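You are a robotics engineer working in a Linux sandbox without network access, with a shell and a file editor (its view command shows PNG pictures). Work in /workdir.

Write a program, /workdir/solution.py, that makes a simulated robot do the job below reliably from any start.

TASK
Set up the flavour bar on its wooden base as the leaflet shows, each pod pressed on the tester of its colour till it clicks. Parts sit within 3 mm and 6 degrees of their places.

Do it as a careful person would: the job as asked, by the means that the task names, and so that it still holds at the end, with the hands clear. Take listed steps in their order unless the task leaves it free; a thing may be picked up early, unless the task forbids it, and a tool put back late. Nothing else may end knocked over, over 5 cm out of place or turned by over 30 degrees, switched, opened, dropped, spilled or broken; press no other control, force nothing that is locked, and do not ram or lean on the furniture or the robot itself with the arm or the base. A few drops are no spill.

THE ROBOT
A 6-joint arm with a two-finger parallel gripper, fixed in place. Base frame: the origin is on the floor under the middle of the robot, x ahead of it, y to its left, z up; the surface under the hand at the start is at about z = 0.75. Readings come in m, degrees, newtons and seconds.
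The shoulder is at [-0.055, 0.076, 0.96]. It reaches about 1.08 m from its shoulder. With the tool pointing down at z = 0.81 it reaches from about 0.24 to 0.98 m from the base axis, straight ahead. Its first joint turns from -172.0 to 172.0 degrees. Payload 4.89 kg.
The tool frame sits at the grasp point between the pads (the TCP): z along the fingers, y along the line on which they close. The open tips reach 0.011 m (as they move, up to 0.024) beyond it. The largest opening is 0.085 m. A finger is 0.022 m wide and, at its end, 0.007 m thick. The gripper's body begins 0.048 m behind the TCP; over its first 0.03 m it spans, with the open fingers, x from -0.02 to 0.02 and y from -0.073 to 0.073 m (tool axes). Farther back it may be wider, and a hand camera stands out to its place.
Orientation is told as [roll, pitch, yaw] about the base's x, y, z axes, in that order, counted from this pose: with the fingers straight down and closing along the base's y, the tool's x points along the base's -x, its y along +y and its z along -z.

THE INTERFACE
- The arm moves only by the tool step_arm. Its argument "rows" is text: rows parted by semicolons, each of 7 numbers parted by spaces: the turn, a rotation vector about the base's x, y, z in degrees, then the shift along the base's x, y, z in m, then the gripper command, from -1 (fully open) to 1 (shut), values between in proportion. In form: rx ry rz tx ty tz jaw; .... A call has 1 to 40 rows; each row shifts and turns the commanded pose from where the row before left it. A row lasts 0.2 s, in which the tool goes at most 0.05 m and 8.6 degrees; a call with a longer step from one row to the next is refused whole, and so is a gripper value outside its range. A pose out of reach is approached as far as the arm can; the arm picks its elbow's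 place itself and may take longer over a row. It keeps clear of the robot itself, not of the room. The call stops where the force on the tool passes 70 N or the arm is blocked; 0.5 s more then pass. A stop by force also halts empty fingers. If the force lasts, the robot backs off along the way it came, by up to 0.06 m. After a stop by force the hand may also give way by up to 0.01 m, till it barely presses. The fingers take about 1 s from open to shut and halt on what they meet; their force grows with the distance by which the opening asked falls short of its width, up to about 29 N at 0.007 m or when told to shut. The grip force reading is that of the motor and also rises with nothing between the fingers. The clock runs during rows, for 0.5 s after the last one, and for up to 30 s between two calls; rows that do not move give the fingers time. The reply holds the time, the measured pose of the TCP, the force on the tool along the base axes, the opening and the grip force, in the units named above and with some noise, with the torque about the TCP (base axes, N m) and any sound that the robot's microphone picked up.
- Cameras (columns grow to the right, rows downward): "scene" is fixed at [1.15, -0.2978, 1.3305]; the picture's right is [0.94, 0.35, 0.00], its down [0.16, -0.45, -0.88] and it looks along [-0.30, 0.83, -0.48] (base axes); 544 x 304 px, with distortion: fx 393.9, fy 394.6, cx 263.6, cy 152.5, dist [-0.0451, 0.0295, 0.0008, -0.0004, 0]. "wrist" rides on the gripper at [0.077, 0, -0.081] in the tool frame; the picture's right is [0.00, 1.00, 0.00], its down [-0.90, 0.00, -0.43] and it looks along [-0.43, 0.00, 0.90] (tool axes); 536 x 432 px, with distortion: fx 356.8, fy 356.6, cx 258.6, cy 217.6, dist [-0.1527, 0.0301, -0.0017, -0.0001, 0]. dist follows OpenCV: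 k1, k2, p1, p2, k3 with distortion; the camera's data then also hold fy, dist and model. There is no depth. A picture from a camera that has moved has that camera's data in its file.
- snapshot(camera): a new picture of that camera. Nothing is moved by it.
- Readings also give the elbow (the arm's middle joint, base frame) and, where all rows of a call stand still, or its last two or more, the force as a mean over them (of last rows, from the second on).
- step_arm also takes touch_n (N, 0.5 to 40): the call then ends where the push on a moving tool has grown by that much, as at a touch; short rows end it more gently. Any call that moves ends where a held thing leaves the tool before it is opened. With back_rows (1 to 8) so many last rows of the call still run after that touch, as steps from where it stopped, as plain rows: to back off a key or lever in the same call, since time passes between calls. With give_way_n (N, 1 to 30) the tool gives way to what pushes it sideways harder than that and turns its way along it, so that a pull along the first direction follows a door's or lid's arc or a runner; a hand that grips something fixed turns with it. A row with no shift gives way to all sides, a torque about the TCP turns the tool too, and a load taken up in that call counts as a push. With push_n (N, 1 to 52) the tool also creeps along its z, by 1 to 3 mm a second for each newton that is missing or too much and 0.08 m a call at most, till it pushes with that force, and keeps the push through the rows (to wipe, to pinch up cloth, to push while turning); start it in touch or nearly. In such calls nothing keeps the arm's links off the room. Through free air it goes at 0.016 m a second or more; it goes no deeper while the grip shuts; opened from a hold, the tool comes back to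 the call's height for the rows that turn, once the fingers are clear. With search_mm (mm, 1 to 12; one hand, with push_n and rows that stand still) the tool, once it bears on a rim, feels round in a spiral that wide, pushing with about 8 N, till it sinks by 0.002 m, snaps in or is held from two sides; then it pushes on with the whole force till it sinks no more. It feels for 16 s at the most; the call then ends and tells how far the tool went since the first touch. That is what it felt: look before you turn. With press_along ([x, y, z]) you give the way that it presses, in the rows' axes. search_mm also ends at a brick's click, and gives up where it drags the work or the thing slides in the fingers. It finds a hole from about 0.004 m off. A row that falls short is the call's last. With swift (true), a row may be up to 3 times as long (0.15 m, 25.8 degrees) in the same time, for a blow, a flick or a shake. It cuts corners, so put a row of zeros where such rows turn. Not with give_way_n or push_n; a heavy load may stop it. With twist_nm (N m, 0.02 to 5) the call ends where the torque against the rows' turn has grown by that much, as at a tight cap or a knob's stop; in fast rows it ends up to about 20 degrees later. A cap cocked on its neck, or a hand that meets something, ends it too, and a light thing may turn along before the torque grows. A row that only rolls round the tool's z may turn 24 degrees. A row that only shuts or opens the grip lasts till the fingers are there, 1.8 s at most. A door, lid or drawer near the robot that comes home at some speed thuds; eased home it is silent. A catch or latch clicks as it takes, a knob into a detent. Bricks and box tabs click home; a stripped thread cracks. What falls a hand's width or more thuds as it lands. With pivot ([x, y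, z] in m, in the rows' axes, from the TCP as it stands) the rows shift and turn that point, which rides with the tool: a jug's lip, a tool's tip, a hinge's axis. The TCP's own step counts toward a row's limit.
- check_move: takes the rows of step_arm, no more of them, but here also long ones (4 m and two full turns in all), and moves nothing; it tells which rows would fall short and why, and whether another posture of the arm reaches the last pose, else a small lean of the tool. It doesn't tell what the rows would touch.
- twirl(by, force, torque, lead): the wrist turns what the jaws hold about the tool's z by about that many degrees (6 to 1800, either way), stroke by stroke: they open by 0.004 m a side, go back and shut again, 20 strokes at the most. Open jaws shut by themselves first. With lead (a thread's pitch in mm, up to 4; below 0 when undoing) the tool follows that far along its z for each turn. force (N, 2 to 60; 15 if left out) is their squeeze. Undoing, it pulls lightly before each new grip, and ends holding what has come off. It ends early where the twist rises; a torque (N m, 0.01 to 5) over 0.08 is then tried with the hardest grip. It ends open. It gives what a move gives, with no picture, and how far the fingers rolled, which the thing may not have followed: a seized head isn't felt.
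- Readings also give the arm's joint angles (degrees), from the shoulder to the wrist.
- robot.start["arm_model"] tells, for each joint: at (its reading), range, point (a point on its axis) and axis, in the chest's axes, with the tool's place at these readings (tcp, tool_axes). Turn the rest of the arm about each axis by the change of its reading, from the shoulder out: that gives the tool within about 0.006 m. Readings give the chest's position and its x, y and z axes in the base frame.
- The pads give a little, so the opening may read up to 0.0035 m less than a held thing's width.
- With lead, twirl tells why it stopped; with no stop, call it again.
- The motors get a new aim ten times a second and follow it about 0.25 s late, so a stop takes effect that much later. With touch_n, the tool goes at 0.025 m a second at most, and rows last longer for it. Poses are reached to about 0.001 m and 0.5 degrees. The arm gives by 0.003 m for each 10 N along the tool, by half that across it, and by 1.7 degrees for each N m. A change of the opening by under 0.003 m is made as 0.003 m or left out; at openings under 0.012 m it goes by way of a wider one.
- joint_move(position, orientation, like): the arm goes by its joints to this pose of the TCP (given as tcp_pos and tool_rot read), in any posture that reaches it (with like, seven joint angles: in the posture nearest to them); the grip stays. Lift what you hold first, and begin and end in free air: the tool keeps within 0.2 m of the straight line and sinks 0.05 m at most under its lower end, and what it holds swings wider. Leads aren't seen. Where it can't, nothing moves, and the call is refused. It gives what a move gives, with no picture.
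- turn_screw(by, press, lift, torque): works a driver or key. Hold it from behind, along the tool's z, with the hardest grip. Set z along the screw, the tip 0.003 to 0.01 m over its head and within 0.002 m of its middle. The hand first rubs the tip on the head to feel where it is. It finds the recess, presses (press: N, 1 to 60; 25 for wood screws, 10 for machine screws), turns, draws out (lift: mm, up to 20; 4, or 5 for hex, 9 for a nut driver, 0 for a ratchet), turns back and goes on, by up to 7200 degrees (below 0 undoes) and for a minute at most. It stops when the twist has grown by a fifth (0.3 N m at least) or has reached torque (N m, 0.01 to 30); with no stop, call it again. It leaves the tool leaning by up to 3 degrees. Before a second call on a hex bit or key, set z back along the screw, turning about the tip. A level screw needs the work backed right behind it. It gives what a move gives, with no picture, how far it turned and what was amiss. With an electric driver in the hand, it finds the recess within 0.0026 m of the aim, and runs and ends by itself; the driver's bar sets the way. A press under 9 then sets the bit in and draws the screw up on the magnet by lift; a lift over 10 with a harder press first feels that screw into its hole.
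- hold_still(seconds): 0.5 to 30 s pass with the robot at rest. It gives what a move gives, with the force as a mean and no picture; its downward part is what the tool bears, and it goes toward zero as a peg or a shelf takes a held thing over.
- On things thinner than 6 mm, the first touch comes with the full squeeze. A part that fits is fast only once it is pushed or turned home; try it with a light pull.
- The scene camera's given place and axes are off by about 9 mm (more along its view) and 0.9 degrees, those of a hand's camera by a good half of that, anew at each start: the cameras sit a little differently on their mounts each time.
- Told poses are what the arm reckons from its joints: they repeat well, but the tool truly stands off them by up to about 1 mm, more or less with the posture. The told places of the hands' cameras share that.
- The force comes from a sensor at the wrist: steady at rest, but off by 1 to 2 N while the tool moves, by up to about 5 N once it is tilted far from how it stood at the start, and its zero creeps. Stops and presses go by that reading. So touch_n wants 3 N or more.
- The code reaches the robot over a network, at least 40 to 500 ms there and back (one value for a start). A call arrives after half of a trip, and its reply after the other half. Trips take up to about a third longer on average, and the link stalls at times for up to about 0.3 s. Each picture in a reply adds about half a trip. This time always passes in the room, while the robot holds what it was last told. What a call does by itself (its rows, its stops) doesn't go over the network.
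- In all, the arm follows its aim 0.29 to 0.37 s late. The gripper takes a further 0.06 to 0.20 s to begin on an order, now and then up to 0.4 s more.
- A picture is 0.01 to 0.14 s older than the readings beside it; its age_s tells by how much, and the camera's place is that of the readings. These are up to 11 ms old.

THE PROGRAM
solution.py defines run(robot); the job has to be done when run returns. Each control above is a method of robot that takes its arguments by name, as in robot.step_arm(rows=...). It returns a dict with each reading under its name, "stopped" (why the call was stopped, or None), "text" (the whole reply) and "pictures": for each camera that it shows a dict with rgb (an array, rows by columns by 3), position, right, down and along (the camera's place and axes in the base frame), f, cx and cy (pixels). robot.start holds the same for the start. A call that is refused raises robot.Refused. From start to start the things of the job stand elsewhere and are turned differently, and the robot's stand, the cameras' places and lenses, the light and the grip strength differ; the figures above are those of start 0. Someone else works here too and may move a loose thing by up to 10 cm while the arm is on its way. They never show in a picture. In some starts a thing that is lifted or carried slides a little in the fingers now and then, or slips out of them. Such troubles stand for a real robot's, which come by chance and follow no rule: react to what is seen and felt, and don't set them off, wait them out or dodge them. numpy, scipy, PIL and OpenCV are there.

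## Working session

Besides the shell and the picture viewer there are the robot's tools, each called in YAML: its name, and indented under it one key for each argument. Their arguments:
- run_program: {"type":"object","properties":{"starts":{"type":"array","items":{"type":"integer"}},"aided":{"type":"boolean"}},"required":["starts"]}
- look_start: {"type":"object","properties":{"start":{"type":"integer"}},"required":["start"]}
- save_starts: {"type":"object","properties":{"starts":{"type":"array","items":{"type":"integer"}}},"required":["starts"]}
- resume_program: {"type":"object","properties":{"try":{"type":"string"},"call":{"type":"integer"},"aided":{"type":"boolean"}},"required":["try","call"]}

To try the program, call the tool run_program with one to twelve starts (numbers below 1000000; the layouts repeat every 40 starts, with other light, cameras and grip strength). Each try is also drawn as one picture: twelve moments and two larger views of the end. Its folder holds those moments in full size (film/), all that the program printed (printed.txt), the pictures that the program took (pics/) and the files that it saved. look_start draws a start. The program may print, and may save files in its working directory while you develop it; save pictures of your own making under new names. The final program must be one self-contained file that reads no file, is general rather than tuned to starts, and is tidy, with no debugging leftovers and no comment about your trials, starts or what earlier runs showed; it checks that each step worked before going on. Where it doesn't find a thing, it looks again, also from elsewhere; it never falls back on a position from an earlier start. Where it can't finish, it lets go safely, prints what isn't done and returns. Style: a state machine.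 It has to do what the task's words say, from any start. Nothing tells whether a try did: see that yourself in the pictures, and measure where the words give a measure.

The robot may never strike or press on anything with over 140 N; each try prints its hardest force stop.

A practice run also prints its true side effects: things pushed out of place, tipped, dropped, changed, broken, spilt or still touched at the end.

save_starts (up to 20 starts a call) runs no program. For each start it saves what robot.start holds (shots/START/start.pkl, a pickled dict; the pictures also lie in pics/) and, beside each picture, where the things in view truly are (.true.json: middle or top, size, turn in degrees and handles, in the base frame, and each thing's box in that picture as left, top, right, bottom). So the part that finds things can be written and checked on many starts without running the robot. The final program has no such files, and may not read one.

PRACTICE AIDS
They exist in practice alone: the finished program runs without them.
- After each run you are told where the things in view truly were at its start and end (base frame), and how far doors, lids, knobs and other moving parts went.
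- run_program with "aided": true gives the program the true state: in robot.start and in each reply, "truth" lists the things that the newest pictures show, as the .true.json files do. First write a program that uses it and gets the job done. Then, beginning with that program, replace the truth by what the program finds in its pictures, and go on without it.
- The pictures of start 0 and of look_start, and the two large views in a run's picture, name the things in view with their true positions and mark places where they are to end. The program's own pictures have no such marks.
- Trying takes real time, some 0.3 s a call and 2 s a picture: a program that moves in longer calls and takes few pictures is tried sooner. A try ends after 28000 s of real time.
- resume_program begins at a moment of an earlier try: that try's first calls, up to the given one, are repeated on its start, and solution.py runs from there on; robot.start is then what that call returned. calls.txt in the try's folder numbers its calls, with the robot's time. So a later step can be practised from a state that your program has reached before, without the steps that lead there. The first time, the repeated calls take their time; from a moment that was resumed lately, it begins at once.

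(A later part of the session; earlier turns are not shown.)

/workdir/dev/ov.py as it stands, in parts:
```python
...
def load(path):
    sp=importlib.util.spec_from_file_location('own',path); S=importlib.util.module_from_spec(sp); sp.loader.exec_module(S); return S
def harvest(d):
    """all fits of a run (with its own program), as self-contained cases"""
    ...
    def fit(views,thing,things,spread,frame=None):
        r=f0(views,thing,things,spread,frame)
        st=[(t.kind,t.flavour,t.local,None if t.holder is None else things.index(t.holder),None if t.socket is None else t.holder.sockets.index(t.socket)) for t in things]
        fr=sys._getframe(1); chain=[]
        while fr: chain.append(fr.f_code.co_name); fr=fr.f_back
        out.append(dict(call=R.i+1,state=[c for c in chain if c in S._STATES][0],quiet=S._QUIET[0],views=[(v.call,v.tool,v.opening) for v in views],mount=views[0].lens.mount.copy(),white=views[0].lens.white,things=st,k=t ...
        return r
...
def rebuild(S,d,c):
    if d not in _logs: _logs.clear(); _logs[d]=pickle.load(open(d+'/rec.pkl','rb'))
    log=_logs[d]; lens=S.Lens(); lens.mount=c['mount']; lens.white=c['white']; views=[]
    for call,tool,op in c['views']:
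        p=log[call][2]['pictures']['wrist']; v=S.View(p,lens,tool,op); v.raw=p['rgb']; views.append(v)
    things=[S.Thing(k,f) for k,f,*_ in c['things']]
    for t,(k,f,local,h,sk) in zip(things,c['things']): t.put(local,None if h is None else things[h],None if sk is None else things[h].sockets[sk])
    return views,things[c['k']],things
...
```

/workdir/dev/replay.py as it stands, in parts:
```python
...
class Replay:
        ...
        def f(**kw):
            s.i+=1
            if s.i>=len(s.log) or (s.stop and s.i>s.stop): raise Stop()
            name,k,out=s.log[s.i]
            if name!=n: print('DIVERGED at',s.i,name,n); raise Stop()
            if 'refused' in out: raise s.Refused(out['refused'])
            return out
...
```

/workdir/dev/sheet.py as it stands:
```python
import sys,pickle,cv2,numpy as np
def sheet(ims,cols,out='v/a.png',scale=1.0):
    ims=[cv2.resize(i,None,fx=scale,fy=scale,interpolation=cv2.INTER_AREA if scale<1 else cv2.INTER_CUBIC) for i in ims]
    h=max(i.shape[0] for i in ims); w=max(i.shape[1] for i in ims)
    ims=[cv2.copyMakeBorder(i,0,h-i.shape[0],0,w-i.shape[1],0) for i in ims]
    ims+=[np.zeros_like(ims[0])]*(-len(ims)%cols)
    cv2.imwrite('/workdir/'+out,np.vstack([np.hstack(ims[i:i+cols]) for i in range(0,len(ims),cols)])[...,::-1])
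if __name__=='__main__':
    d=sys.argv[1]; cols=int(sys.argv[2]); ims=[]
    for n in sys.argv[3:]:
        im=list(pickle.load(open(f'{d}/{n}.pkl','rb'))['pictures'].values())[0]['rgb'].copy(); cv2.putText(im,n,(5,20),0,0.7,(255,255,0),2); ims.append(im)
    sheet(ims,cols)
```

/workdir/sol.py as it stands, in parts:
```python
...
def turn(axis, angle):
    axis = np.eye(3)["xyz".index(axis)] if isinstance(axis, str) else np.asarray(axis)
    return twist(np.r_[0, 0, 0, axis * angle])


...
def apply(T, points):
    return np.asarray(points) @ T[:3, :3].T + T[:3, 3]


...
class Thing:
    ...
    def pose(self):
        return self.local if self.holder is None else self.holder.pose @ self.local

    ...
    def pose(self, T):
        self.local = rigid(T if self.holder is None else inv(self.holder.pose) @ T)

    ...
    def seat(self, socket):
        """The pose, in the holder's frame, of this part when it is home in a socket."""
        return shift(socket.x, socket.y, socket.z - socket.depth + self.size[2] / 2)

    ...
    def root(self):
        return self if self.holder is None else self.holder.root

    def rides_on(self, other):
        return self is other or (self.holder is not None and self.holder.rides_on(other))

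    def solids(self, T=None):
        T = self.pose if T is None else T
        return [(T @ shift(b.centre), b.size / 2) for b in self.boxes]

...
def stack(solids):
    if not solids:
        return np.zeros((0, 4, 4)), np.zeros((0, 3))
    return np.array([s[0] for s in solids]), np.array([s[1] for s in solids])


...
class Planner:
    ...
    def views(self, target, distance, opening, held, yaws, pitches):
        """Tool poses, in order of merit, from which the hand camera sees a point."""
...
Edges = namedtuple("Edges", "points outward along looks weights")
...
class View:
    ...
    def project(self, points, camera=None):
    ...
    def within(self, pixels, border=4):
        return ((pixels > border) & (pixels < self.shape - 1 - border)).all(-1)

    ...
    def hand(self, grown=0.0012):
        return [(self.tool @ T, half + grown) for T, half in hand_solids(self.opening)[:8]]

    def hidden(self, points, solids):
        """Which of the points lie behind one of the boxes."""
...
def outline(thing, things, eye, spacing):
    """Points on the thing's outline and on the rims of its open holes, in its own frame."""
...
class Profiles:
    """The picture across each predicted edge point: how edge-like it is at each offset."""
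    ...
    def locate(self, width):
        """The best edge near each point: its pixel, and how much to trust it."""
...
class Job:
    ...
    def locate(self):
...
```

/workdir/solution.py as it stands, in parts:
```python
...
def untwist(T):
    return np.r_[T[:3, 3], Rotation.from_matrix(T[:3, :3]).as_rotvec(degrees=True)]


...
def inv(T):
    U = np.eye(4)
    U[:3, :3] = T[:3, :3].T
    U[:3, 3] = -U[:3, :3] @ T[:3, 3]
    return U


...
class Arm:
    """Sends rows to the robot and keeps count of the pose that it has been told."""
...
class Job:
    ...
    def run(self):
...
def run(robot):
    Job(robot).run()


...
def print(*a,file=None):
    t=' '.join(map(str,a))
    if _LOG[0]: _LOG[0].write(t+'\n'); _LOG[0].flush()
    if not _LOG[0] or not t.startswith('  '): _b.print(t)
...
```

View /workdir/v/a.png

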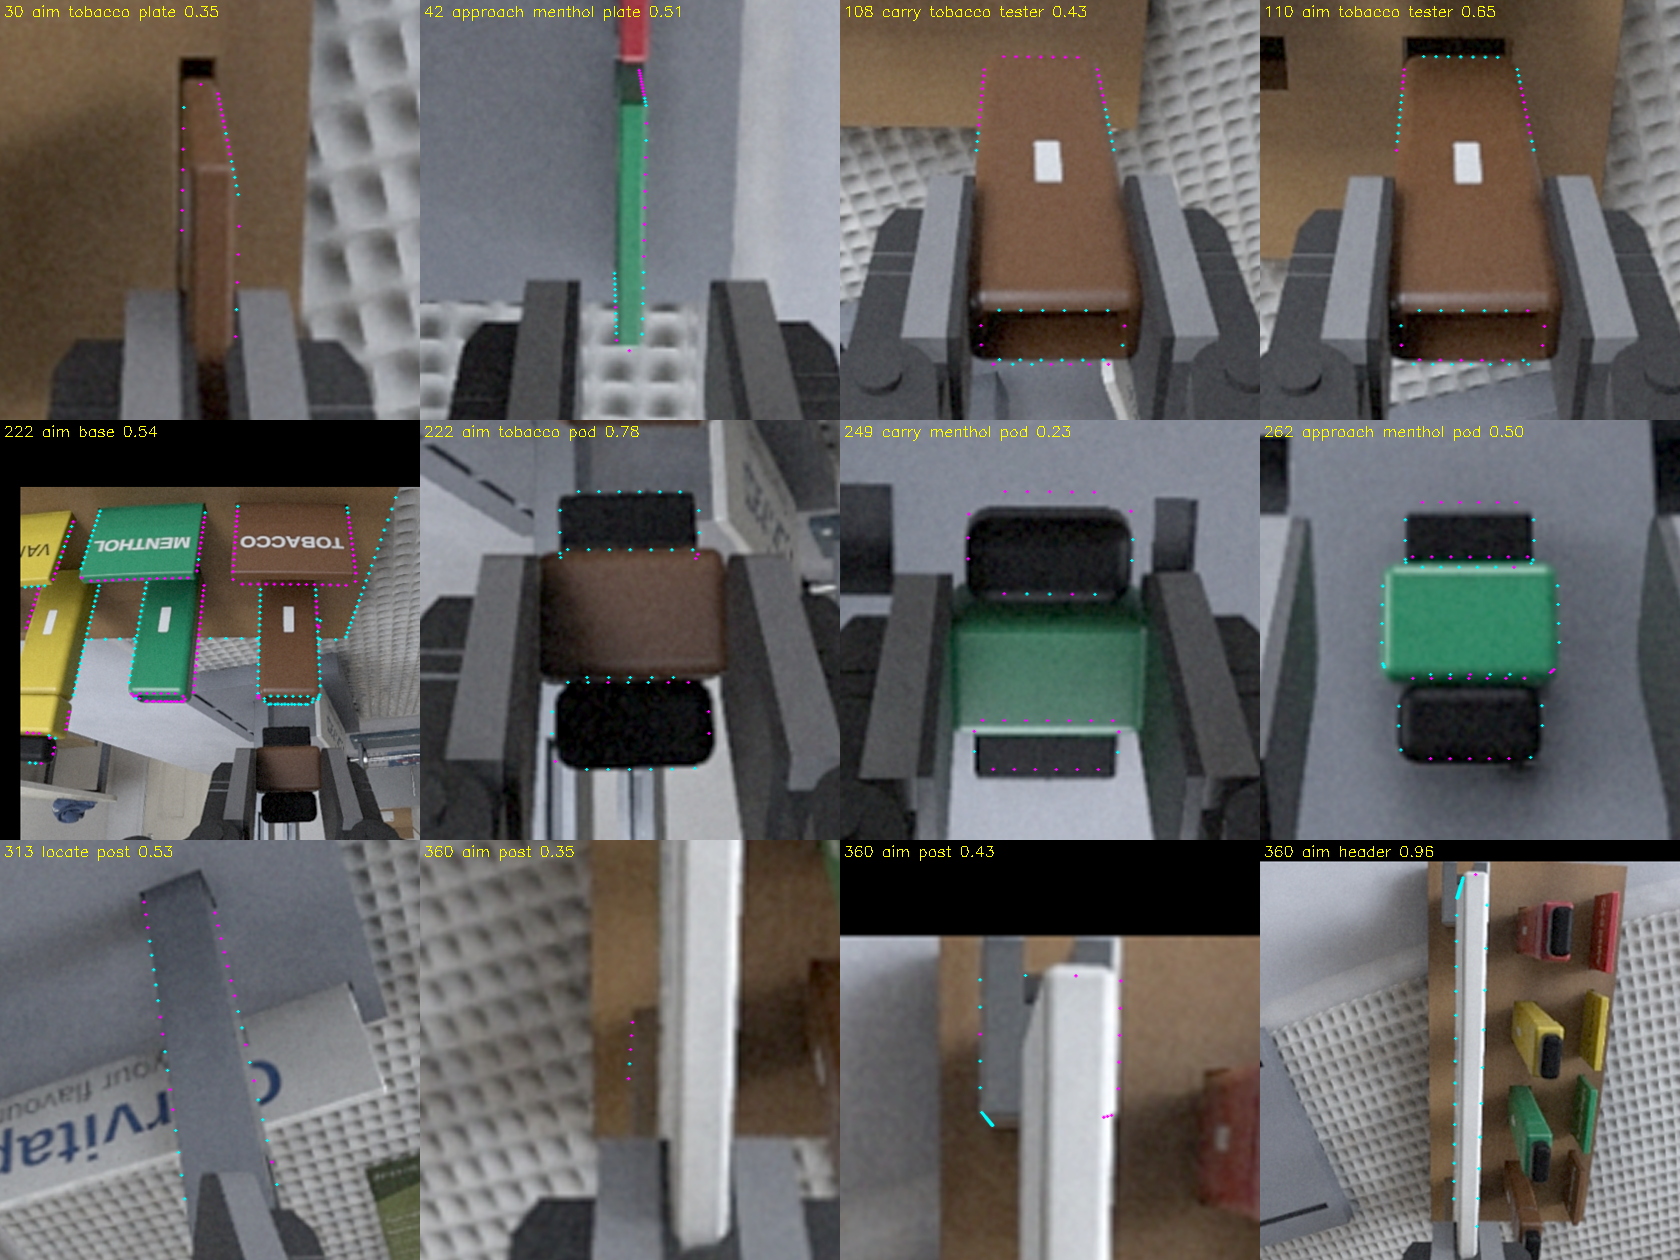

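```bash
cd /workdir/dev; export OMP_NUM_THREADS=1; cat > t8.py <<'EOF'
from ov import *
import io,contextlib
d=sys.argv[1]; S=load(d+'/solution.py'); S._REPLAY[0]=True; R=Replay(d,int(sys.argv[2])); rows=[]
f0=S.Arm.follow
def follow(s,poses,**o):
    a=s.aim; r=f0(s,poses,**o); fr=sys._getframe(1); chain=[]
    while fr: chain.append(fr.f_code.co_name); fr=fr.f_back
    rows.append('%d %-9s %-11s n%-2d move %s err(tool) %s'%(R.i,[c for c in chain if c in S._STATES][0],chain[0],len(poses),S.untwist(S.inv(a)@poses[-1])[:3]*1e3,S.untwist(S.inv(poses[-1])@s.pose)*S._K)); return r
S.Arm.follow=follow
with contextlib.redirect_stdout(io.StringIO()):
    try: S.run(R)
    except Stop: pass
print('\n'.join(r for r in rows if int(r.split()[0])>=int(sys.argv[3])))
EOF
python3 t8.py ../runs/010_start12 140 97
```

```text
97 locate    travel      n7  move [-44.6 203.2 -91.3] err(tool) [ 0.2  0.6  0.7  0.2 -0.1  0.2]
99 approach  set_opening n1  move [0. 0. 0.] err(tool) [ 0.2  0.2  0.5  0.2 -0.1 -0.2]
100 approach  travel      n4  move [-28.2  17.6  70.4] err(tool) [ 0.2 -0.2  0.1 -0.   0.1 -0.2]
102 grasp     travel      n2  move [-0.3 -0.1 11. ] err(tool) [ 0.4  0.   0.5 -0.1 -0.2 -0.3]
103 grasp     feel        n13 move [-0.3  0.2 36.1] err(tool) [-0.2  0.   0.4 -0.1 -0.1  0.2]
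104 grasp     set_opening n1  move [0. 0. 0.] err(tool) [-0.2  0.   0.3 -0.1 -0.1  0.2]
105 grasp     travel      n6  move [ -0.    0.  -29.5] err(tool) [-0.1 -0.3 -0.1 -0.1 -0.1  0.2]
106 carry     travel      n19 move [ -42.6 -291.   -70.8] err(tool) [-0.5  1.   0.4  0.1  0.  -0.3]
108 aim       travel      n3  move [-0.5 -0.4 70.1] err(tool) [0.3 0.8 0.8 0.1 0.1 0.2]
110 insert    travel      n2  move [-0.   0.   5.6] err(tool) [ 0.1  0.4 -0.1  0.1  0.2  0.2]
111 insert    feel        n10 move [ 0.  -0.1 27.5] err(tool) [  0.1   0.  -21.7   0.2   0.2   0.2]
112 insert    travel      n2  move [-0. -0. -2.] err(tool) [0.2 0.1 0.1 0.1 0.2 0.1]
113 insert    travel      n2  move [-1.8 -0.1 -3.8] err(tool) [ 0.2  0.3  0.3 -0.2 -0.2  0.2]
114 insert    feel        n10 move [ 0.  -0.1 27.4] err(tool) [ 0.4 -0.2 -4.6 -0.1 -0.2  0.2]
115 release   set_opening n1  move [0. 0. 0.] err(tool) [ 0.4 -0.2 -0.  -0.  -0.1 -0.5]
116 release   travel      n8  move [ -0.2   0.6 -48.2] err(tool) [ 0.4 -0.5 -0.  -0.1 -0.1 -0.4]
118 locate    travel      n18 move [ 242.2 -136.   -74.7] err(tool) [-0.  -0.2  0.4  0.2 -0.2  0. ]
120 approach  set_opening n1  move [0. 0. 0.] err(tool) [ 0.  -0.3  0.4  0.1 -0.1  0.1]
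121 approach  travel      n4  move [-13.9 -72.2  73.3] err(tool) [ 0.1 -0.2 -0.4  0.4 -0.   0. ]
123 grasp     travel      n2  move [ 0.2 -0.7 11. ] err(tool) [ 0.6 -0.3  0.2  0.3 -0.3 -0. ]
124 grasp     feel        n13 move [-0.6  0.3 36.5] err(tool) [-0.2 -0.1  0.1 -0.2 -0.1 -0. ]
125 grasp     set_opening n1  move [0. 0. 0.] err(tool) [-0.1 -0.  -0.  -0.2 -0.1 -0. ]
126 grasp     travel      n6  move [  0.   -0.  -29.5] err(tool) [ 0.3 -0.3  0.3 -0.2 -0.1 -0. ]
127 carry     travel      n15 move [   9.1 -183.4  -71. ] err(tool) [ 0.5 -0.2 -0.2  0.  -0.1 -0. ]
129 aim       travel      n3  move [ 0.4 -0.1 69.7] err(tool) [ 0.2  0.3 -0.   0.   0.3  0. ]
131 insert    travel      n2  move [-0.4 -0.1  6.1] err(tool) [ 0.4  0.1 -0.   0.1  0.1  0. ]
132 insert    feel        n10 move [-0.4 -0.1 27.5] err(tool) [  0.7   0.2 -21.7   0.1   0.1   0. ]
133 insert    travel      n2  move [ 0.  0. -2.] err(tool) [0.2 0.  0.  0.  0.1 0. ]
134 insert    travel      n2  move [-1.8 -0.  -3.8] err(tool) [ 0.7 -0.1 -0.1  0.1  0.1  0. ]
135 insert    feel        n10 move [-0.5 -0.  27.5] err(tool) [ 0.   0.5 -4.6  0.1  0.1  0. ]
136 release   set_opening n1  move [0. 0. 0.] err(tool) [-0.1  0.5 -0.   0.   0.1 -0.1]
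137 release   travel      n7  move [  0.3   0.8 -48. ] err(tool) [-0.   0.4  0.2  0.   0.1 -0.1]
139 locate    travel      n18 move [243.4 -84.4 -71.2] err(tool) [-0.1 -0.6  0.2 -0.2  0.1  0. ]
```

```bash
cd /workdir/dev; export OMP_NUM_THREADS=1; cat > t9.py <<'EOF'
from ov import *
import sol as S
d=sys.argv[1]; C=harvest(d)
for c in C:
    if c['call']<int(sys.argv[2]) and not c['quiet'] and c['state'] in('approach','aim','locate','take_stock'):
        T=c['pose']; loc=c['things'][c['k']]
        if c['state']=='aim' and c['name']!='base': continue
        print(c['call'],c['state'],c['name'],np.round(T[:3,3]*1e3,1),'up',np.round(np.degrees(T[:2,2]),2),'%.2f'%c['score'])
EOF
python3 t9.py ../runs/010_start12 200 | tr -s ' ' | awk '{printf "%s | ", $0; if (NR%2==0) print ""}'
```

```text
15 take_stock tester rack [422.8 597.7 770.4] up [0.16 0.36] 0.82 | 17 take_stock plate rack [770.2 252.7 771. ] up [ 0.04 -0.19] 0.71 | 
19 locate plate rack [770.4 252.9 771. ] up [ 0.08 -0.22] 0.68 | 19 locate tobacco plate [750.6 200. 779.9] up [ 0.14 -0.34] 0.76 | 
22 approach plate rack [769.9 253.3 770.6] up [ 0.07 -0.18] 0.74 | 22 approach tobacco plate [750.2 200.5 779.5] up [0.57 0.13] 0.92 | 
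30 aim base [598.1 423.1 775.2] up [-0.53 -0.47] 0.94 | 39 locate plate rack [770.6 252.9 770.6] up [ 0.11 -0.16] 0.85 | 
39 locate menthol plate [685.5 264.8 779.8] up [ 0.31 -0.12] 0.90 | 42 approach plate rack [770.3 253.7 770.7] up [ 0.11 -0.15] 0.79 | 
42 approach menthol plate [685.1 265.7 779.9] up [ 0.11 -0.18] 0.51 | 50 aim base [597.8 423.4 775.5] up [-0.57 -0.46] 0.95 | 
60 locate plate rack [770.3 252.9 770.5] up [ 0.12 -0.13] 0.84 | 60 locate vanilla plate [783.3 167.7 779.3] up [ 0.11 -0.12] 0.95 | 
63 approach plate rack [770. 252.9 771.1] up [ 0.11 -0.12] 0.57 | 63 approach vanilla plate [782.9 167.9 779.9] up [ 0.09 -0.05] 0.74 | 
71 aim base [597.7 423.6 775.5] up [-0.56 -0.43] 0.92 | 81 locate plate rack [770.3 252.8 770.6] up [ 0.14 -0.13] 0.85 | 
81 locate cherry plate [718. 232.3 779.7] up [0.38 0.05] 0.80 | 84 approach plate rack [770.3 253.1 770.6] up [ 0.1 -0.15] 0.80 | 
84 approach cherry plate [717.7 232.8 779.6] up [ 0.18 -0.05] 0.59 | 92 aim base [597.6 424.1 775.3] up [-0.61 -0.35] 0.85 | 
99 locate tester rack [422.9 597.8 770.2] up [0.19 0.37] 0.83 | 99 locate tobacco tester [427.9 635.3 794.4] up [-0.04 0.27] 0.61 | 
102 approach tester rack [423. 597.5 770.7] up [0.28 0.35] 0.77 | 102 approach tobacco tester [428.1 635.1 794.8] up [0.07 0.49] 0.82 | 
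110 aim base [597.9 423.2 775.2] up [-0.68 -0.23] 0.72 | 120 locate tester rack [422.8 598. 770.1] up [0.3 0.4] 0.87 | 
120 locate menthol tester [493. 571.1 794.4] up [0.29 0.45] 0.69 | 123 approach tester rack [422.5 597.5 770.6] up [0.33 0.44] 0.68 | 
123 approach menthol tester [493.2 570.2 794.8] up [0.42 0.69] 0.83 | 131 aim base [597.5 423.4 775.4] up [-0.78 -0.3 ] 0.74 | 
141 locate tester rack [422.5 597.7 770. ] up [0.37 0.4 ] 0.88 | 141 locate vanilla tester [395.2 667.5 794.2] up [0.58 0.09] 0.72 | 
144 approach tester rack [423.2 598. 770.3] up [0.42 0.52] 0.77 | 144 approach vanilla tester [396. 667.9 794.3] up [0.39 0.68] 0.91 | 
152 aim base [597.6 423.6 775.5] up [-0.65 -0.28] 0.76 | 162 locate tester rack [422.4 597.7 769.9] up [0.4 0.49] 0.87 | 
162 locate cherry tester [460.1 603. 794.1] up [0.3 0.55] 0.69 | 165 approach tester rack [422.8 597.4 770.4] up [0.43 0.44] 0.80 | 
165 approach cherry tester [460.9 602.8 794.5] up [0.49 0.87] 0.84 | 173 aim base [597.5 424.1 776. ] up [-0.55 -0.16] 0.77 | 
180 locate tester rack [422.6 597.8 770.2] up [0.42 0.42] 0.87 | 180 locate vanilla pod [380.5 587.8 780. ] up [0.52 0.43] 0.92 | 
183 approach tester rack [422.9 597.8 770.2] up [0.35 0.4 ] 0.87 | 183 approach vanilla pod [380.8 588. 780.1] up [0.23 0.32] 1.00 | 
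191 aim base [597.5 423.7 775.5] up [-0.6 -0.15] 0.74 | 193 aim base [597.6 423.8 775.6] up [-0.63 -0.15] 0.70 | 
```

```bash
cd /workdir/dev; export OMP_NUM_THREADS=1; cat > ba.py <<'EOF'
"""Linearised bundle adjustment of the kit's dimensions on harvested fits of holders."""
from ov import *
import sol as S, itertools, copy
np.set_printoptions(suppress=True,precision=2,linewidth=200)
def rows_for(v,m,things):
    """edge rows of one thing with generating parameters"""
    T=m.pose; eye=S.apply(S.inv(T),v.pose[:3,3]); present=[t for t in things if t.known]
    keep=[t for t in things]
    # only this thing's own edges
    large=m.size[0]>0.1 and m.kind!='header'
    rows=S.outline(m,present,eye,0.004 if large else 0.002)
    if not rows: return None
    points,outward,along,looks,weights=(np.array(c) for c in zip(*rows)); world=S.apply(T,points); beside=world+0.001*outward@T[:3,:3].T
    others=[(P,h-0.0003) for t in present if t is not m for P,h in t.solids()]; own=[(P,h-0.6*b.radius-0.0003) for (P,h),b in zip(m.solids(),m.boxes)]
    seen=v.within(v.project(world))&~v.hidden(world,others+own)&~v.hidden(beside,v.hand()+others)
    if seen.sum()<3: return None
    return S.Edges(points[seen],outward[seen],along[seen],looks[seen],weights[seen])
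names={}
def idx(n): return names.setdefault(n,len(names))
blocks=[]
for d in sys.argv[1:]:
  C=harvest(d); done=set()
  for c in C:
    if c['quiet'] or c['name'] not in('base','tester rack','plate rack') or c['score']<0.5 or c['call'] in done or c['state']=='calibrate': continue
    done.add(c['call']); views,root,things=rebuild(S,d,c); v=views[0]; root.pose=c['pose']
    for t in things:
        if t.socket is not None: t.local=t.seat(t.socket)@S.turn('z',180*(t.local[0,0]<0))
    root.pose=S.fit([v],root,things,S.TRACKED).pose
    R=[];nloc=6
    for m in [t for t in things if t.known and t.rides_on(root)]:
        if m.kind=='pod' and m.holder.kind=='tester' and c['state']=='check': continue
        e=rows_for(v,m,things)
        if e is None: continue
        p=S.Profiles(v,e,m.pose,7); _,trust,off=p.locate(3.0); T=m.pose; world=S.apply(T,e.points)
        G=np.stack([((v.project(world+1e-3*a)-p.pixels)*p.normals).sum(1) for a in np.eye(3)],1)  # px per mm in world
        Gl=G@T[:3,:3]; rel=(world-root.pose[:3,3])*1e3
        Gr=G@(m.holder.pose[:3,:3] if m.holder else np.eye(3))
        for i in range(len(off)):
            if trust[i]<0.15: continue
            loc={k:G[i,k] for k in range(3)}; loc.update({3+k:np.cross(rel[i],G[i])[k]*np.pi/180 for k in range(3)}); glob={}
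            if m is not root:
                loc.update({nloc+k:Gl[i,k] for k in range(2)})
                q=m
                while q is not root:
                    tag=q.kind+'@'+q.holder.kind; Gq=G[i]@q.holder.pose[:3,:3]
                    for n,val in ((' y',Gq[1]),(' z',Gq[2]),(' pitch%',Gq[0]*q.socket.x*10)): glob[idx(tag+n)]=val
                    q=q.holder
            pt=e.points[i]; o=e.outward[i]
            if e.looks[i]=='hole':
                k=int(abs(o).argmax())
                sk=min(m.sockets,key=lambda s:np.hypot(s.x-pt[0],(s.y-pt[1])*3)) if m.sockets else None
                tag='hole '+(sk.kind if sk else 'groove')+'@'+m.kind
                glob[idx(tag+' half'+'xy'[k]+('N' if e.weights[i]==1 else 'F'))]=Gl[i]@o
                if sk and m is root and not (m.kind=='base' and sk.kind=='tester'): glob[idx(tag+' y')]=Gl[i,1]; glob[idx(tag+' pitch%')]=Gl[i,0]*sk.x*10
            else:
                bi=int(np.argmin([np.max(abs(pt-b.centre)-b.size/2)**2+(b.look!=e.looks[i]) for b in m.boxes])); b=m.boxes[bi]; sg=np.sign(pt-b.centre); tag=m.kind+(str(bi) if len(m.boxes)>1 else '')
                for k in range(3):
                    if abs(e.along[i][k])<0.5: glob[idx(tag+' '+('half' if k==0 or (k==1 and m is not root) else '-+'[int(sg[k]>0)])+'xyz'[k])]=Gl[i,k]*sg[k]
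                if m is not root: glob[idx(tag+' radius')]=np.linalg.norm(Gl[i]@o)*(1-abs(o).sum())
            R.append((loc,glob,off[i],trust[i]*e.weights[i]))
        if m is not root: nloc+=2
    blocks.append((R,nloc))
N=len(names); mats=[]
for R,n in blocks:
    if len(R)<30: continue
    A=np.zeros((len(R),n));B=np.zeros((len(R),N))
    for i,(l,g,o,w) in enumerate(R):
        for k,x in l.items(): A[i,k]=x
        for k,x in g.items(): B[i,k]=x
    mats.append([A,B,np.array([r[2] for r in R]),np.array([r[3] for r in R]),np.zeros(n)])
prior=np.full(N,1/1.0**2)
for n,k in names.items():
    if n in('base +z','tester rack +z','plate rack +z') or ' pitch' in n and 'hole' not in n: prior[k]=1e6
    if n.endswith(' z') and '@' in n: prior[k]=1/0.01**2
g=np.zeros(N)
for it,wd in enumerate((3,2,1.5,1,1,0.8,0.8)):
    H=np.diag(prior);b=np.zeros(N);st=[]
    for A,B,o,w0,x in mats:
        w=w0/(1+((o-A@x-B@g)/wd)**2)**2/1.0; P=np.diag(1/np.r_[2,2,2,.5,.5,1,np.full(A.shape[1]-6,0.3)]**2)
        Ai=np.linalg.inv(A.T@(A*w[:,None])+P); AB=A.T@(B*w[:,None]); H=H+B.T@(B*w[:,None])-AB.T@Ai@AB; b=b+B.T@(w*o)-AB.T@Ai@(A.T@(w*o)); st.append((Ai,AB,A.T@(w*o)))
    g=np.linalg.solve(H,b)
    for m,(Ai,AB,Ao) in zip(mats,st): m[4]=Ai@(Ao-AB@g)
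sd=np.sqrt(np.diag(np.linalg.inv(H)))
print(len(mats),'views'); print(' | '.join('%s %.2f(%.2f)'%(n,g[k],sd[k]) for n,k in sorted(names.items()) if 0.011<sd[k]<0.45))
EOF
python3 ba.py ../runs/010_start12
```

```text
81 views
base +y 0.04(0.22) | base -y 0.16(0.21) | base halfx 0.28(0.05) | header +z -0.68(0.34) | header halfx 0.24(0.17) | header halfy -0.18(0.09) | header radius -0.37(0.42) | header@base y 0.32(0.31) | header@plate rack y 0.84(0.35) | hole groove@post halfxF 0.01(0.17) | hole groove@post halfxN -0.09(0.18) | hole groove@post halfyF 0.10(0.16) | hole groove@post halfyN 0.18(0.14) | hole plate@base halfxF 0.24(0.17) | hole plate@base halfxN 0.13(0.13) | hole plate@base pitch% 0.14(0.19) | hole plate@plate rack halfxF 0.29(0.17) | hole plate@plate rack halfxN 0.44(0.17) | hole plate@plate rack halfyF 0.03(0.08) | hole plate@plate rack halfyN 0.09(0.07) | hole plate@plate rack pitch% 0.09(0.26) | hole plate@plate rack y -0.06(0.31) | hole pod@tester halfxF -0.08(0.06) | hole pod@tester halfxN -0.03(0.06) | hole pod@tester halfyF 0.46(0.08) | hole pod@tester halfyN 0.10(0.05) | hole pod@tester rack halfxF 0.19(0.16) | hole pod@tester rack halfxN 0.34(0.17) | hole pod@tester rack halfyF 0.30(0.09) | hole pod@tester rack halfyN 0.29(0.08) | hole pod@tester rack pitch% -0.10(0.27) | hole pod@tester rack y 0.09(0.34) | hole post@base halfxF 0.11(0.10) | hole post@base halfxN 0.09(0.08) | hole post@base pitch% 0.19(0.08) | hole post@plate rack halfxF 0.41(0.24) | hole post@plate rack halfxN 0.53(0.18) | hole post@plate rack halfyF 0.36(0.24) | hole post@plate rack halfyN 0.59(0.16) | hole post@plate rack pitch% 0.14(0.32) | hole post@plate rack y -0.40(0.33) | hole tester@base halfxF 0.25(0.07) | hole tester@base halfxN 0.04(0.07) | hole tester@base halfyF 0.02(0.22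) | hole tester@base halfyN 0.29(0.22) | hole tester@tester rack halfxF 0.46(0.13) | hole tester@tester rack halfxN 0.50(0.14) | hole tester@tester rack pitch% -0.01(0.25) | plate +z 0.19(0.12) | plate halfx -0.11(0.05) | plate halfy -0.23(0.02) | plate rack -y -0.02(0.32) | plate rack halfx -0.10(0.12) | plate radius -0.61(0.14) | plate@base y -0.02(0.21) | plate@plate rack y -0.09(0.32) | pod0 +z 0.17(0.19) | pod0 -z 0.86(0.26) | pod0 halfx -0.14(0.09) | pod0 halfy -0.17(0.06) | pod0 radius -0.54(0.28) | pod1 +z 0.31(0.14) | pod1 -z -0.34(0.19) | pod1 halfx 0.26(0.08) | pod1 halfy 0.20(0.05) | pod1 radius 1.02(0.26) | pod@tester rack y 0.12(0.35) | pod@tester y 0.04(0.09) | post +z -0.09(0.23) | post halfx -0.09(0.07) | post halfy 0.00(0.09) | post radius 0.03(0.28) | post@base y 0.45(0.25) | post@plate rack y -0.38(0.34) | tester +z 0.06(0.08) | tester halfx -0.12(0.03) | tester halfy -0.09(0.05) | tester rack +y -0.41(0.36) | tester rack -y 0.05(0.34) | tester rack halfx -0.30(0.10) | tester radius 0.79(0.13) | tester@base y 0.13(0.22) | tester@tester rack y 0.24(0.35)
```

```bash
cd /workdir; ls; cat build.sh; wc -l src/*.py
```

```text
build.sh
dev
pics
runs
shots
sol.py
solution.py
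src
start0
v
#!/bin/bash
cd /workdir; cat src/p*.py > sol.py; cp sol.py solution.py
[ "$1" = debug ] && cat dev/tail.py >> solution.py
exit 0
  276 src/p1_model.py
  291 src/p2_plan.py
  408 src/p3_vision.py
  128 src/p4_scene.py
   79 src/p5_arm.py
  464 src/p6_job.py
 1646 total
```

```bash
cd /workdir; cat src/p1_model.py
```

```text
"""Set up the flavour bar: plates, testers, pods, posts and header, in the leaflet's order.

The hand camera is first calibrated on the holes of the wooden base. Every thing is then
kept as a few boxes whose pose is fitted to the pictures; grasps and paths are planned
against these boxes. A state machine (Job) takes each part from look to check.
Lengths are in metres and angles in degrees; a pose is a 4 x 4 matrix.
"""
import itertools
from collections import Counter, namedtuple

import cv2
import numpy as np
from scipy.optimize import least_squares
from scipy.spatial.transform import Rotation

# ------------------------------------------------------------------ poses

UP = np.array([0.0, 0.0, 1.0])
DOWN_TOOL = np.diag([-1.0, 1.0, -1.0, 1.0])


def shift(x, y=None, z=None):
    T = np.eye(4)
    T[:3, 3] = x if y is None else (x, y, z)
    return T


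def twist(v):
    """The pose made of a shift v[:3] and a rotation vector v[3:]."""
    T = shift(v[:3])
    T[:3, :3] = cv2.Rodrigues(np.radians(np.asarray(v[3:], float)))[0]
    return T


def untwist(T):
    return np.r_[T[:3, 3], Rotation.from_matrix(T[:3, :3]).as_rotvec(degrees=True)]


def turn(axis, angle):
    axis = np.eye(3)["xyz".index(axis)] if isinstance(axis, str) else np.asarray(axis)
    return twist(np.r_[0, 0, 0, axis * angle])


def inv(T):
    U = np.eye(4)
    U[:3, :3] = T[:3, :3].T
    U[:3, 3] = -U[:3, :3] @ T[:3, 3]
    return U


def rigid(T):
    """The pose without the rounding errors that pile up in its axes."""
    U = T.copy()
    u, _, vt = np.linalg.svd(T[:3, :3])
    U[:3, :3] = u @ vt
    return U


def apply(T, points):
    return np.asarray(points) @ T[:3, :3].T + T[:3, 3]


def unit(v):
    return v / np.maximum(np.linalg.norm(v, axis=-1, keepdims=True), 1e-12)


def apart(A, B):
    """The distance and the angle between two poses."""
    v = untwist(inv(A) @ B)
    return np.linalg.norm(v[:3]), np.linalg.norm(v[3:])


def tilt_of(direction):
    """The angle between a direction and straight up."""
    return np.degrees(np.arccos(np.clip(direction[2], -1, 1)))


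# ------------------------------------------------------------------ the kit

TABLE_Z = 0.75
MAT = 0.003
FLAVOURS = ("tobacco", "menthol", "vanilla", "cherry")  # the leaflet's order, from the left

Box = namedtuple("Box", "centre size look radius")
Socket = namedtuple("Socket", "kind x y z depth")  # z is the height of its mouth


def box(centre, size, look, radius=0.0):
    return Box(np.array(centre) / 1000, np.array(size) / 1000, look, radius / 1000)


def sockets(kind, xs, y, depth, z=0):
    return [Socket(kind, x / 1000, y / 1000, z / 1000, depth / 1000) for x in xs]


BASE_ROW, RACK_ROW = (-78, -26, 26, 78), (-69, -23, 23, 69)
SHAPES = {
    "base": [box((0, 0, -12), (230, 110, 24), "wood")],
    "tester rack": [box((0, -1.5, -9), (190, 130, 18), "grey")],
    "plate rack": [box((0, 4.5, -9), (190, 152, 18), "grey")],
    "plate": [box((0, 0, 0), (40, 4, 44), "flavour", 0.8)],
    "tester": [box((0, 0, 0), (24, 13, 78), "flavour", 2)],
    "pod": [box((0, 0, -1.6), (24, 13, 15.8), "flavour", 2),
            box((0, 0, 11.9), (19.4, 8.6, 11.2), "black", 2.2),
            box((0, 0, -13.5), (18, 7.6, 8), "black", 0.3)],
    "post": [box((0, 0, 0), (18, 14, 155), "grey", 0.5)],
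    "header": [box((0, 0, 0), (170, 4, 60), "white", 0.5)],
}
SOCKETS = {
    "base": sockets("plate", BASE_ROW, -40, 12) + sockets("tester", BASE_ROW, -2, 16.5)
    + sockets("post", (-88, 88), 38, 18) + sockets("header", (0,), 38, 40, z=137),
    "tester rack": sockets("tester", RACK_ROW, 30, 14.5) + sockets("pod", RACK_ROW, -37, 8),
    "plate rack": sockets("plate", RACK_ROW, -51.5, 13) + sockets("post", (-45, 45), 0, 14)
    + sockets("header", (0,), 58, 13),
    "tester": sockets("pod", (0,), 0, 8, z=39),
}
MOUTHS = {"plate": (0.041, 0.005), "tester": (0.025, 0.014), "pod": (0.019, 0.009),
          "post": (0.019, 0.015), "header": (0.171, 0.005)}


class Thing:
    """A part or a holder. Its pose is kept relative to what carries it."""

    def __init__(self, kind, flavour=None):
        self.kind, self.flavour = kind, flavour
        self.name = f"{flavour} {kind}" if flavour else kind
        self.boxes = [b._replace(look=flavour or b.look) if b.look == "flavour" else b
                      for b in SHAPES.get(kind, [])]
        self.sockets = SOCKETS.get(kind, [])
        self.size = 2 * np.max([abs(b.centre) + b.size / 2 for b in self.boxes] + [np.zeros(3)], 0)
        self.holder = self.socket = self.local = None

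    @property
    def known(self):
        return self.local is not None and (self.holder is None or self.holder.known)

    @property
    def pose(self):
        return self.local if self.holder is None else self.holder.pose @ self.local

    @pose.setter
    def pose(self, T):
        self.local = rigid(T if self.holder is None else inv(self.holder.pose) @ T)

    def put(self, local, holder=None, socket=None):
        self.local, self.holder, self.socket = None if local is None else rigid(local), holder, socket

    def seat(self, socket):
        """The pose, in the holder's frame, of this part when it is home in a socket."""
        return shift(socket.x, socket.y, socket.z - socket.depth + self.size[2] / 2)

    @property
    def root(self):
        return self if self.holder is None else self.holder.root

    def rides_on(self, other):
        return self is other or (self.holder is not None and self.holder.rides_on(other))

    def solids(self, T=None):
        T = self.pose if T is None else T
        return [(T @ shift(b.centre), b.size / 2) for b in self.boxes]

    def lowest(self, T=None):
        """The height of its lowest corner."""
        return min(P[2, 3] - abs(P[2, :3]) @ half for P, half in self.solids(T))


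# ------------------------------------------------------------------ the robot's body

MAX_OPENING = 0.085
CAMERA_AT = np.array([0.077, 0.0, -0.081])
CAMERA_ALONG = unit(np.array([-0.43, 0.0, 0.903]))


def tip_reach(opening):
    """How far the fingertips stand beyond the TCP; they swing forward as they shut."""
    return np.sqrt(0.05715 ** 2 - (opening / 2 - 0.0055) ** 2) - 0.0325


def hand_solids(opening):
    """The hand as boxes in the tool frame: eight for the fingers, then the body."""
    w, e = opening / 2, tip_reach(opening)
    spans = []
    for x, y0, y1, z0, z1 in ((0.011, w, w + 0.008, e - 0.016, e),
                              (0.011, w, w + 0.013, e - 0.038, e - 0.016),
                              (0.0195, w, w + 0.028, e - 0.05, e - 0.038),
                              (0.0195, min(w, 0.012), w + 0.035, e - 0.066, e - 0.05)):
        spans += [(-x, x, y0, y1, z0, z1), (-x, x, -y1, -y0, z0, z1)]
    half_span = 0.062 + 0.012 * opening / MAX_OPENING
    spans += [(-0.02, 0.02, -half_span, half_span, -0.095, -0.042),
              (-0.039, 0.039, -0.039, 0.039, -0.15, -0.062),
              (0.03, 0.108, -0.028, 0.028, -0.125, -0.06)]
    spans = np.array(spans).reshape(-1, 3, 2)
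    return [(shift(s.mean(1)), (s[:, 1] - s[:, 0]) / 2) for s in spans]


def stack(solids):
    if not solids:
        return np.zeros((0, 4, 4)), np.zeros((0, 3))
    return np.array([s[0] for s in solids]), np.array([s[1] for s in solids])


def box_gap(A, a_half, B, b_half, far=0.04):
    """The least gap between any box of one set and any of another (separating axes)."""
    if not len(A) or not len(B):
        return far
    extent_a = np.einsum("nij,nj->ni", abs(A[:, :3, :3]), a_half)
    extent_b = np.einsum("nij,nj->ni", abs(B[:, :3, :3]), b_half)
    rough = abs(A[:, None, :3, 3] - B[None, :, :3, 3]) - extent_a[:, None] - extent_b[None]
    i, j = np.nonzero(rough.max(-1) < far)
    if not len(i):
        return far
    Ra, Rb = A[i, :3, :3].transpose(0, 2, 1), B[j, :3, :3].transpose(0, 2, 1)
    crossed = np.cross(Ra[:, :, None], Rb[:, None]).reshape(-1, 9, 3)
    axes = unit(np.concatenate([Ra, Rb, crossed], 1))
    gaps = (abs(axes @ (A[i, :3, 3] - B[j, :3, 3])[..., None])
            - abs(axes @ A[i, :3, :3]) @ a_half[i][..., None]
            - abs(axes @ B[j, :3, :3]) @ b_half[j][..., None])
    return min(far, gaps.max(1).min())


class Kinematics:
    """The arm's posture for tool poses, from the link lengths in the robot's own model."""

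    def __init__(self, start):
        model, chest = start["arm_model"], np.array(start["chest position"])
        points, axes = np.array(model["point"]) + chest, np.array(model["axis"])
        tcp = np.array(model["tcp"]) + chest

        def across(v, axis):
            return np.linalg.norm(np.cross(v, axis))

        self.shoulder = points[0]
        self.upper = across(points[3] - points[1], axes[1])
        self.fore = across(points[4] - points[3], axes[1])
        self.tool = abs((tcp - points[5]) @ axes[6])
        wrist = tcp - self.tool * axes[6]
        self.side = (wrist - self.shoulder) @ axes[1]
        self.link = across(wrist - points[4], axes[1])
        self.roll_limit = model["range"][6][1] - 4

    def posture(self, tools):
        """For each pose: the reach to spare, the last joint's angle and points along the arm."""
        z = tools[:, :3, 2]
        wrist = tools[:, :3, 3] - self.tool * z
        w = wrist - self.shoulder
        radius = np.maximum(np.hypot(w[:, 0], w[:, 1]), self.side + 1e-3)
        q = np.arctan2(w[:, 1], w[:, 0]) - np.arcsin(self.side / radius)
        left = np.stack([-np.sin(q), np.cos(q), 0 * q], -1)
        across = np.cross(z, left)
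        link = unit(across)
        knuckle = wrist - self.link * link
        forearm_end = knuckle - self.side * left
        span = forearm_end - self.shoulder
        d = np.linalg.norm(span, axis=1)
        spare = np.minimum(self.upper + self.fore - d, d - 0.25)
        spare = np.where(np.linalg.norm(across, axis=1) > 0.3, spare, -1.0)
        x = -tools[:, :3, 0]
        roll = np.degrees(np.arctan2(-(np.cross(x, link) * z).sum(1), (x * link).sum(1)))
        along = (d ** 2 + self.upper ** 2 - self.fore ** 2) / (2 * d)
        rise = np.sqrt(np.maximum(self.upper ** 2 - along ** 2, 0))
        elbow = self.shoulder + unit(span) * along[:, None] + np.cross(unit(span), left) * rise[:, None]
        chain = [wrist + 0.08 * z, wrist + 0.04 * z, wrist, knuckle + 0.05 * link, knuckle,
                 knuckle - 0.045 * link, knuckle - 0.07 * left, forearm_end, forearm_end - 0.03 * left]
        chain += [forearm_end + (elbow - forearm_end) * k for k in np.arange(0.15, 1, 0.14)]
        radii = np.array([0.045] * 2 + [0.055] * 7 + [0.045] * 7)
        return spare, roll, np.stack(chain, 1), radii

    def spare(self, tools):
        """The least reach to spare along a run of poses; below zero it can't be followed."""
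        spare, roll, _, _ = self.posture(np.asarray(tools))
        if abs(roll).max() > self.roll_limit or abs(np.diff(roll)).max(initial=0) > 90:
            return -1.0
        return spare.min()
```

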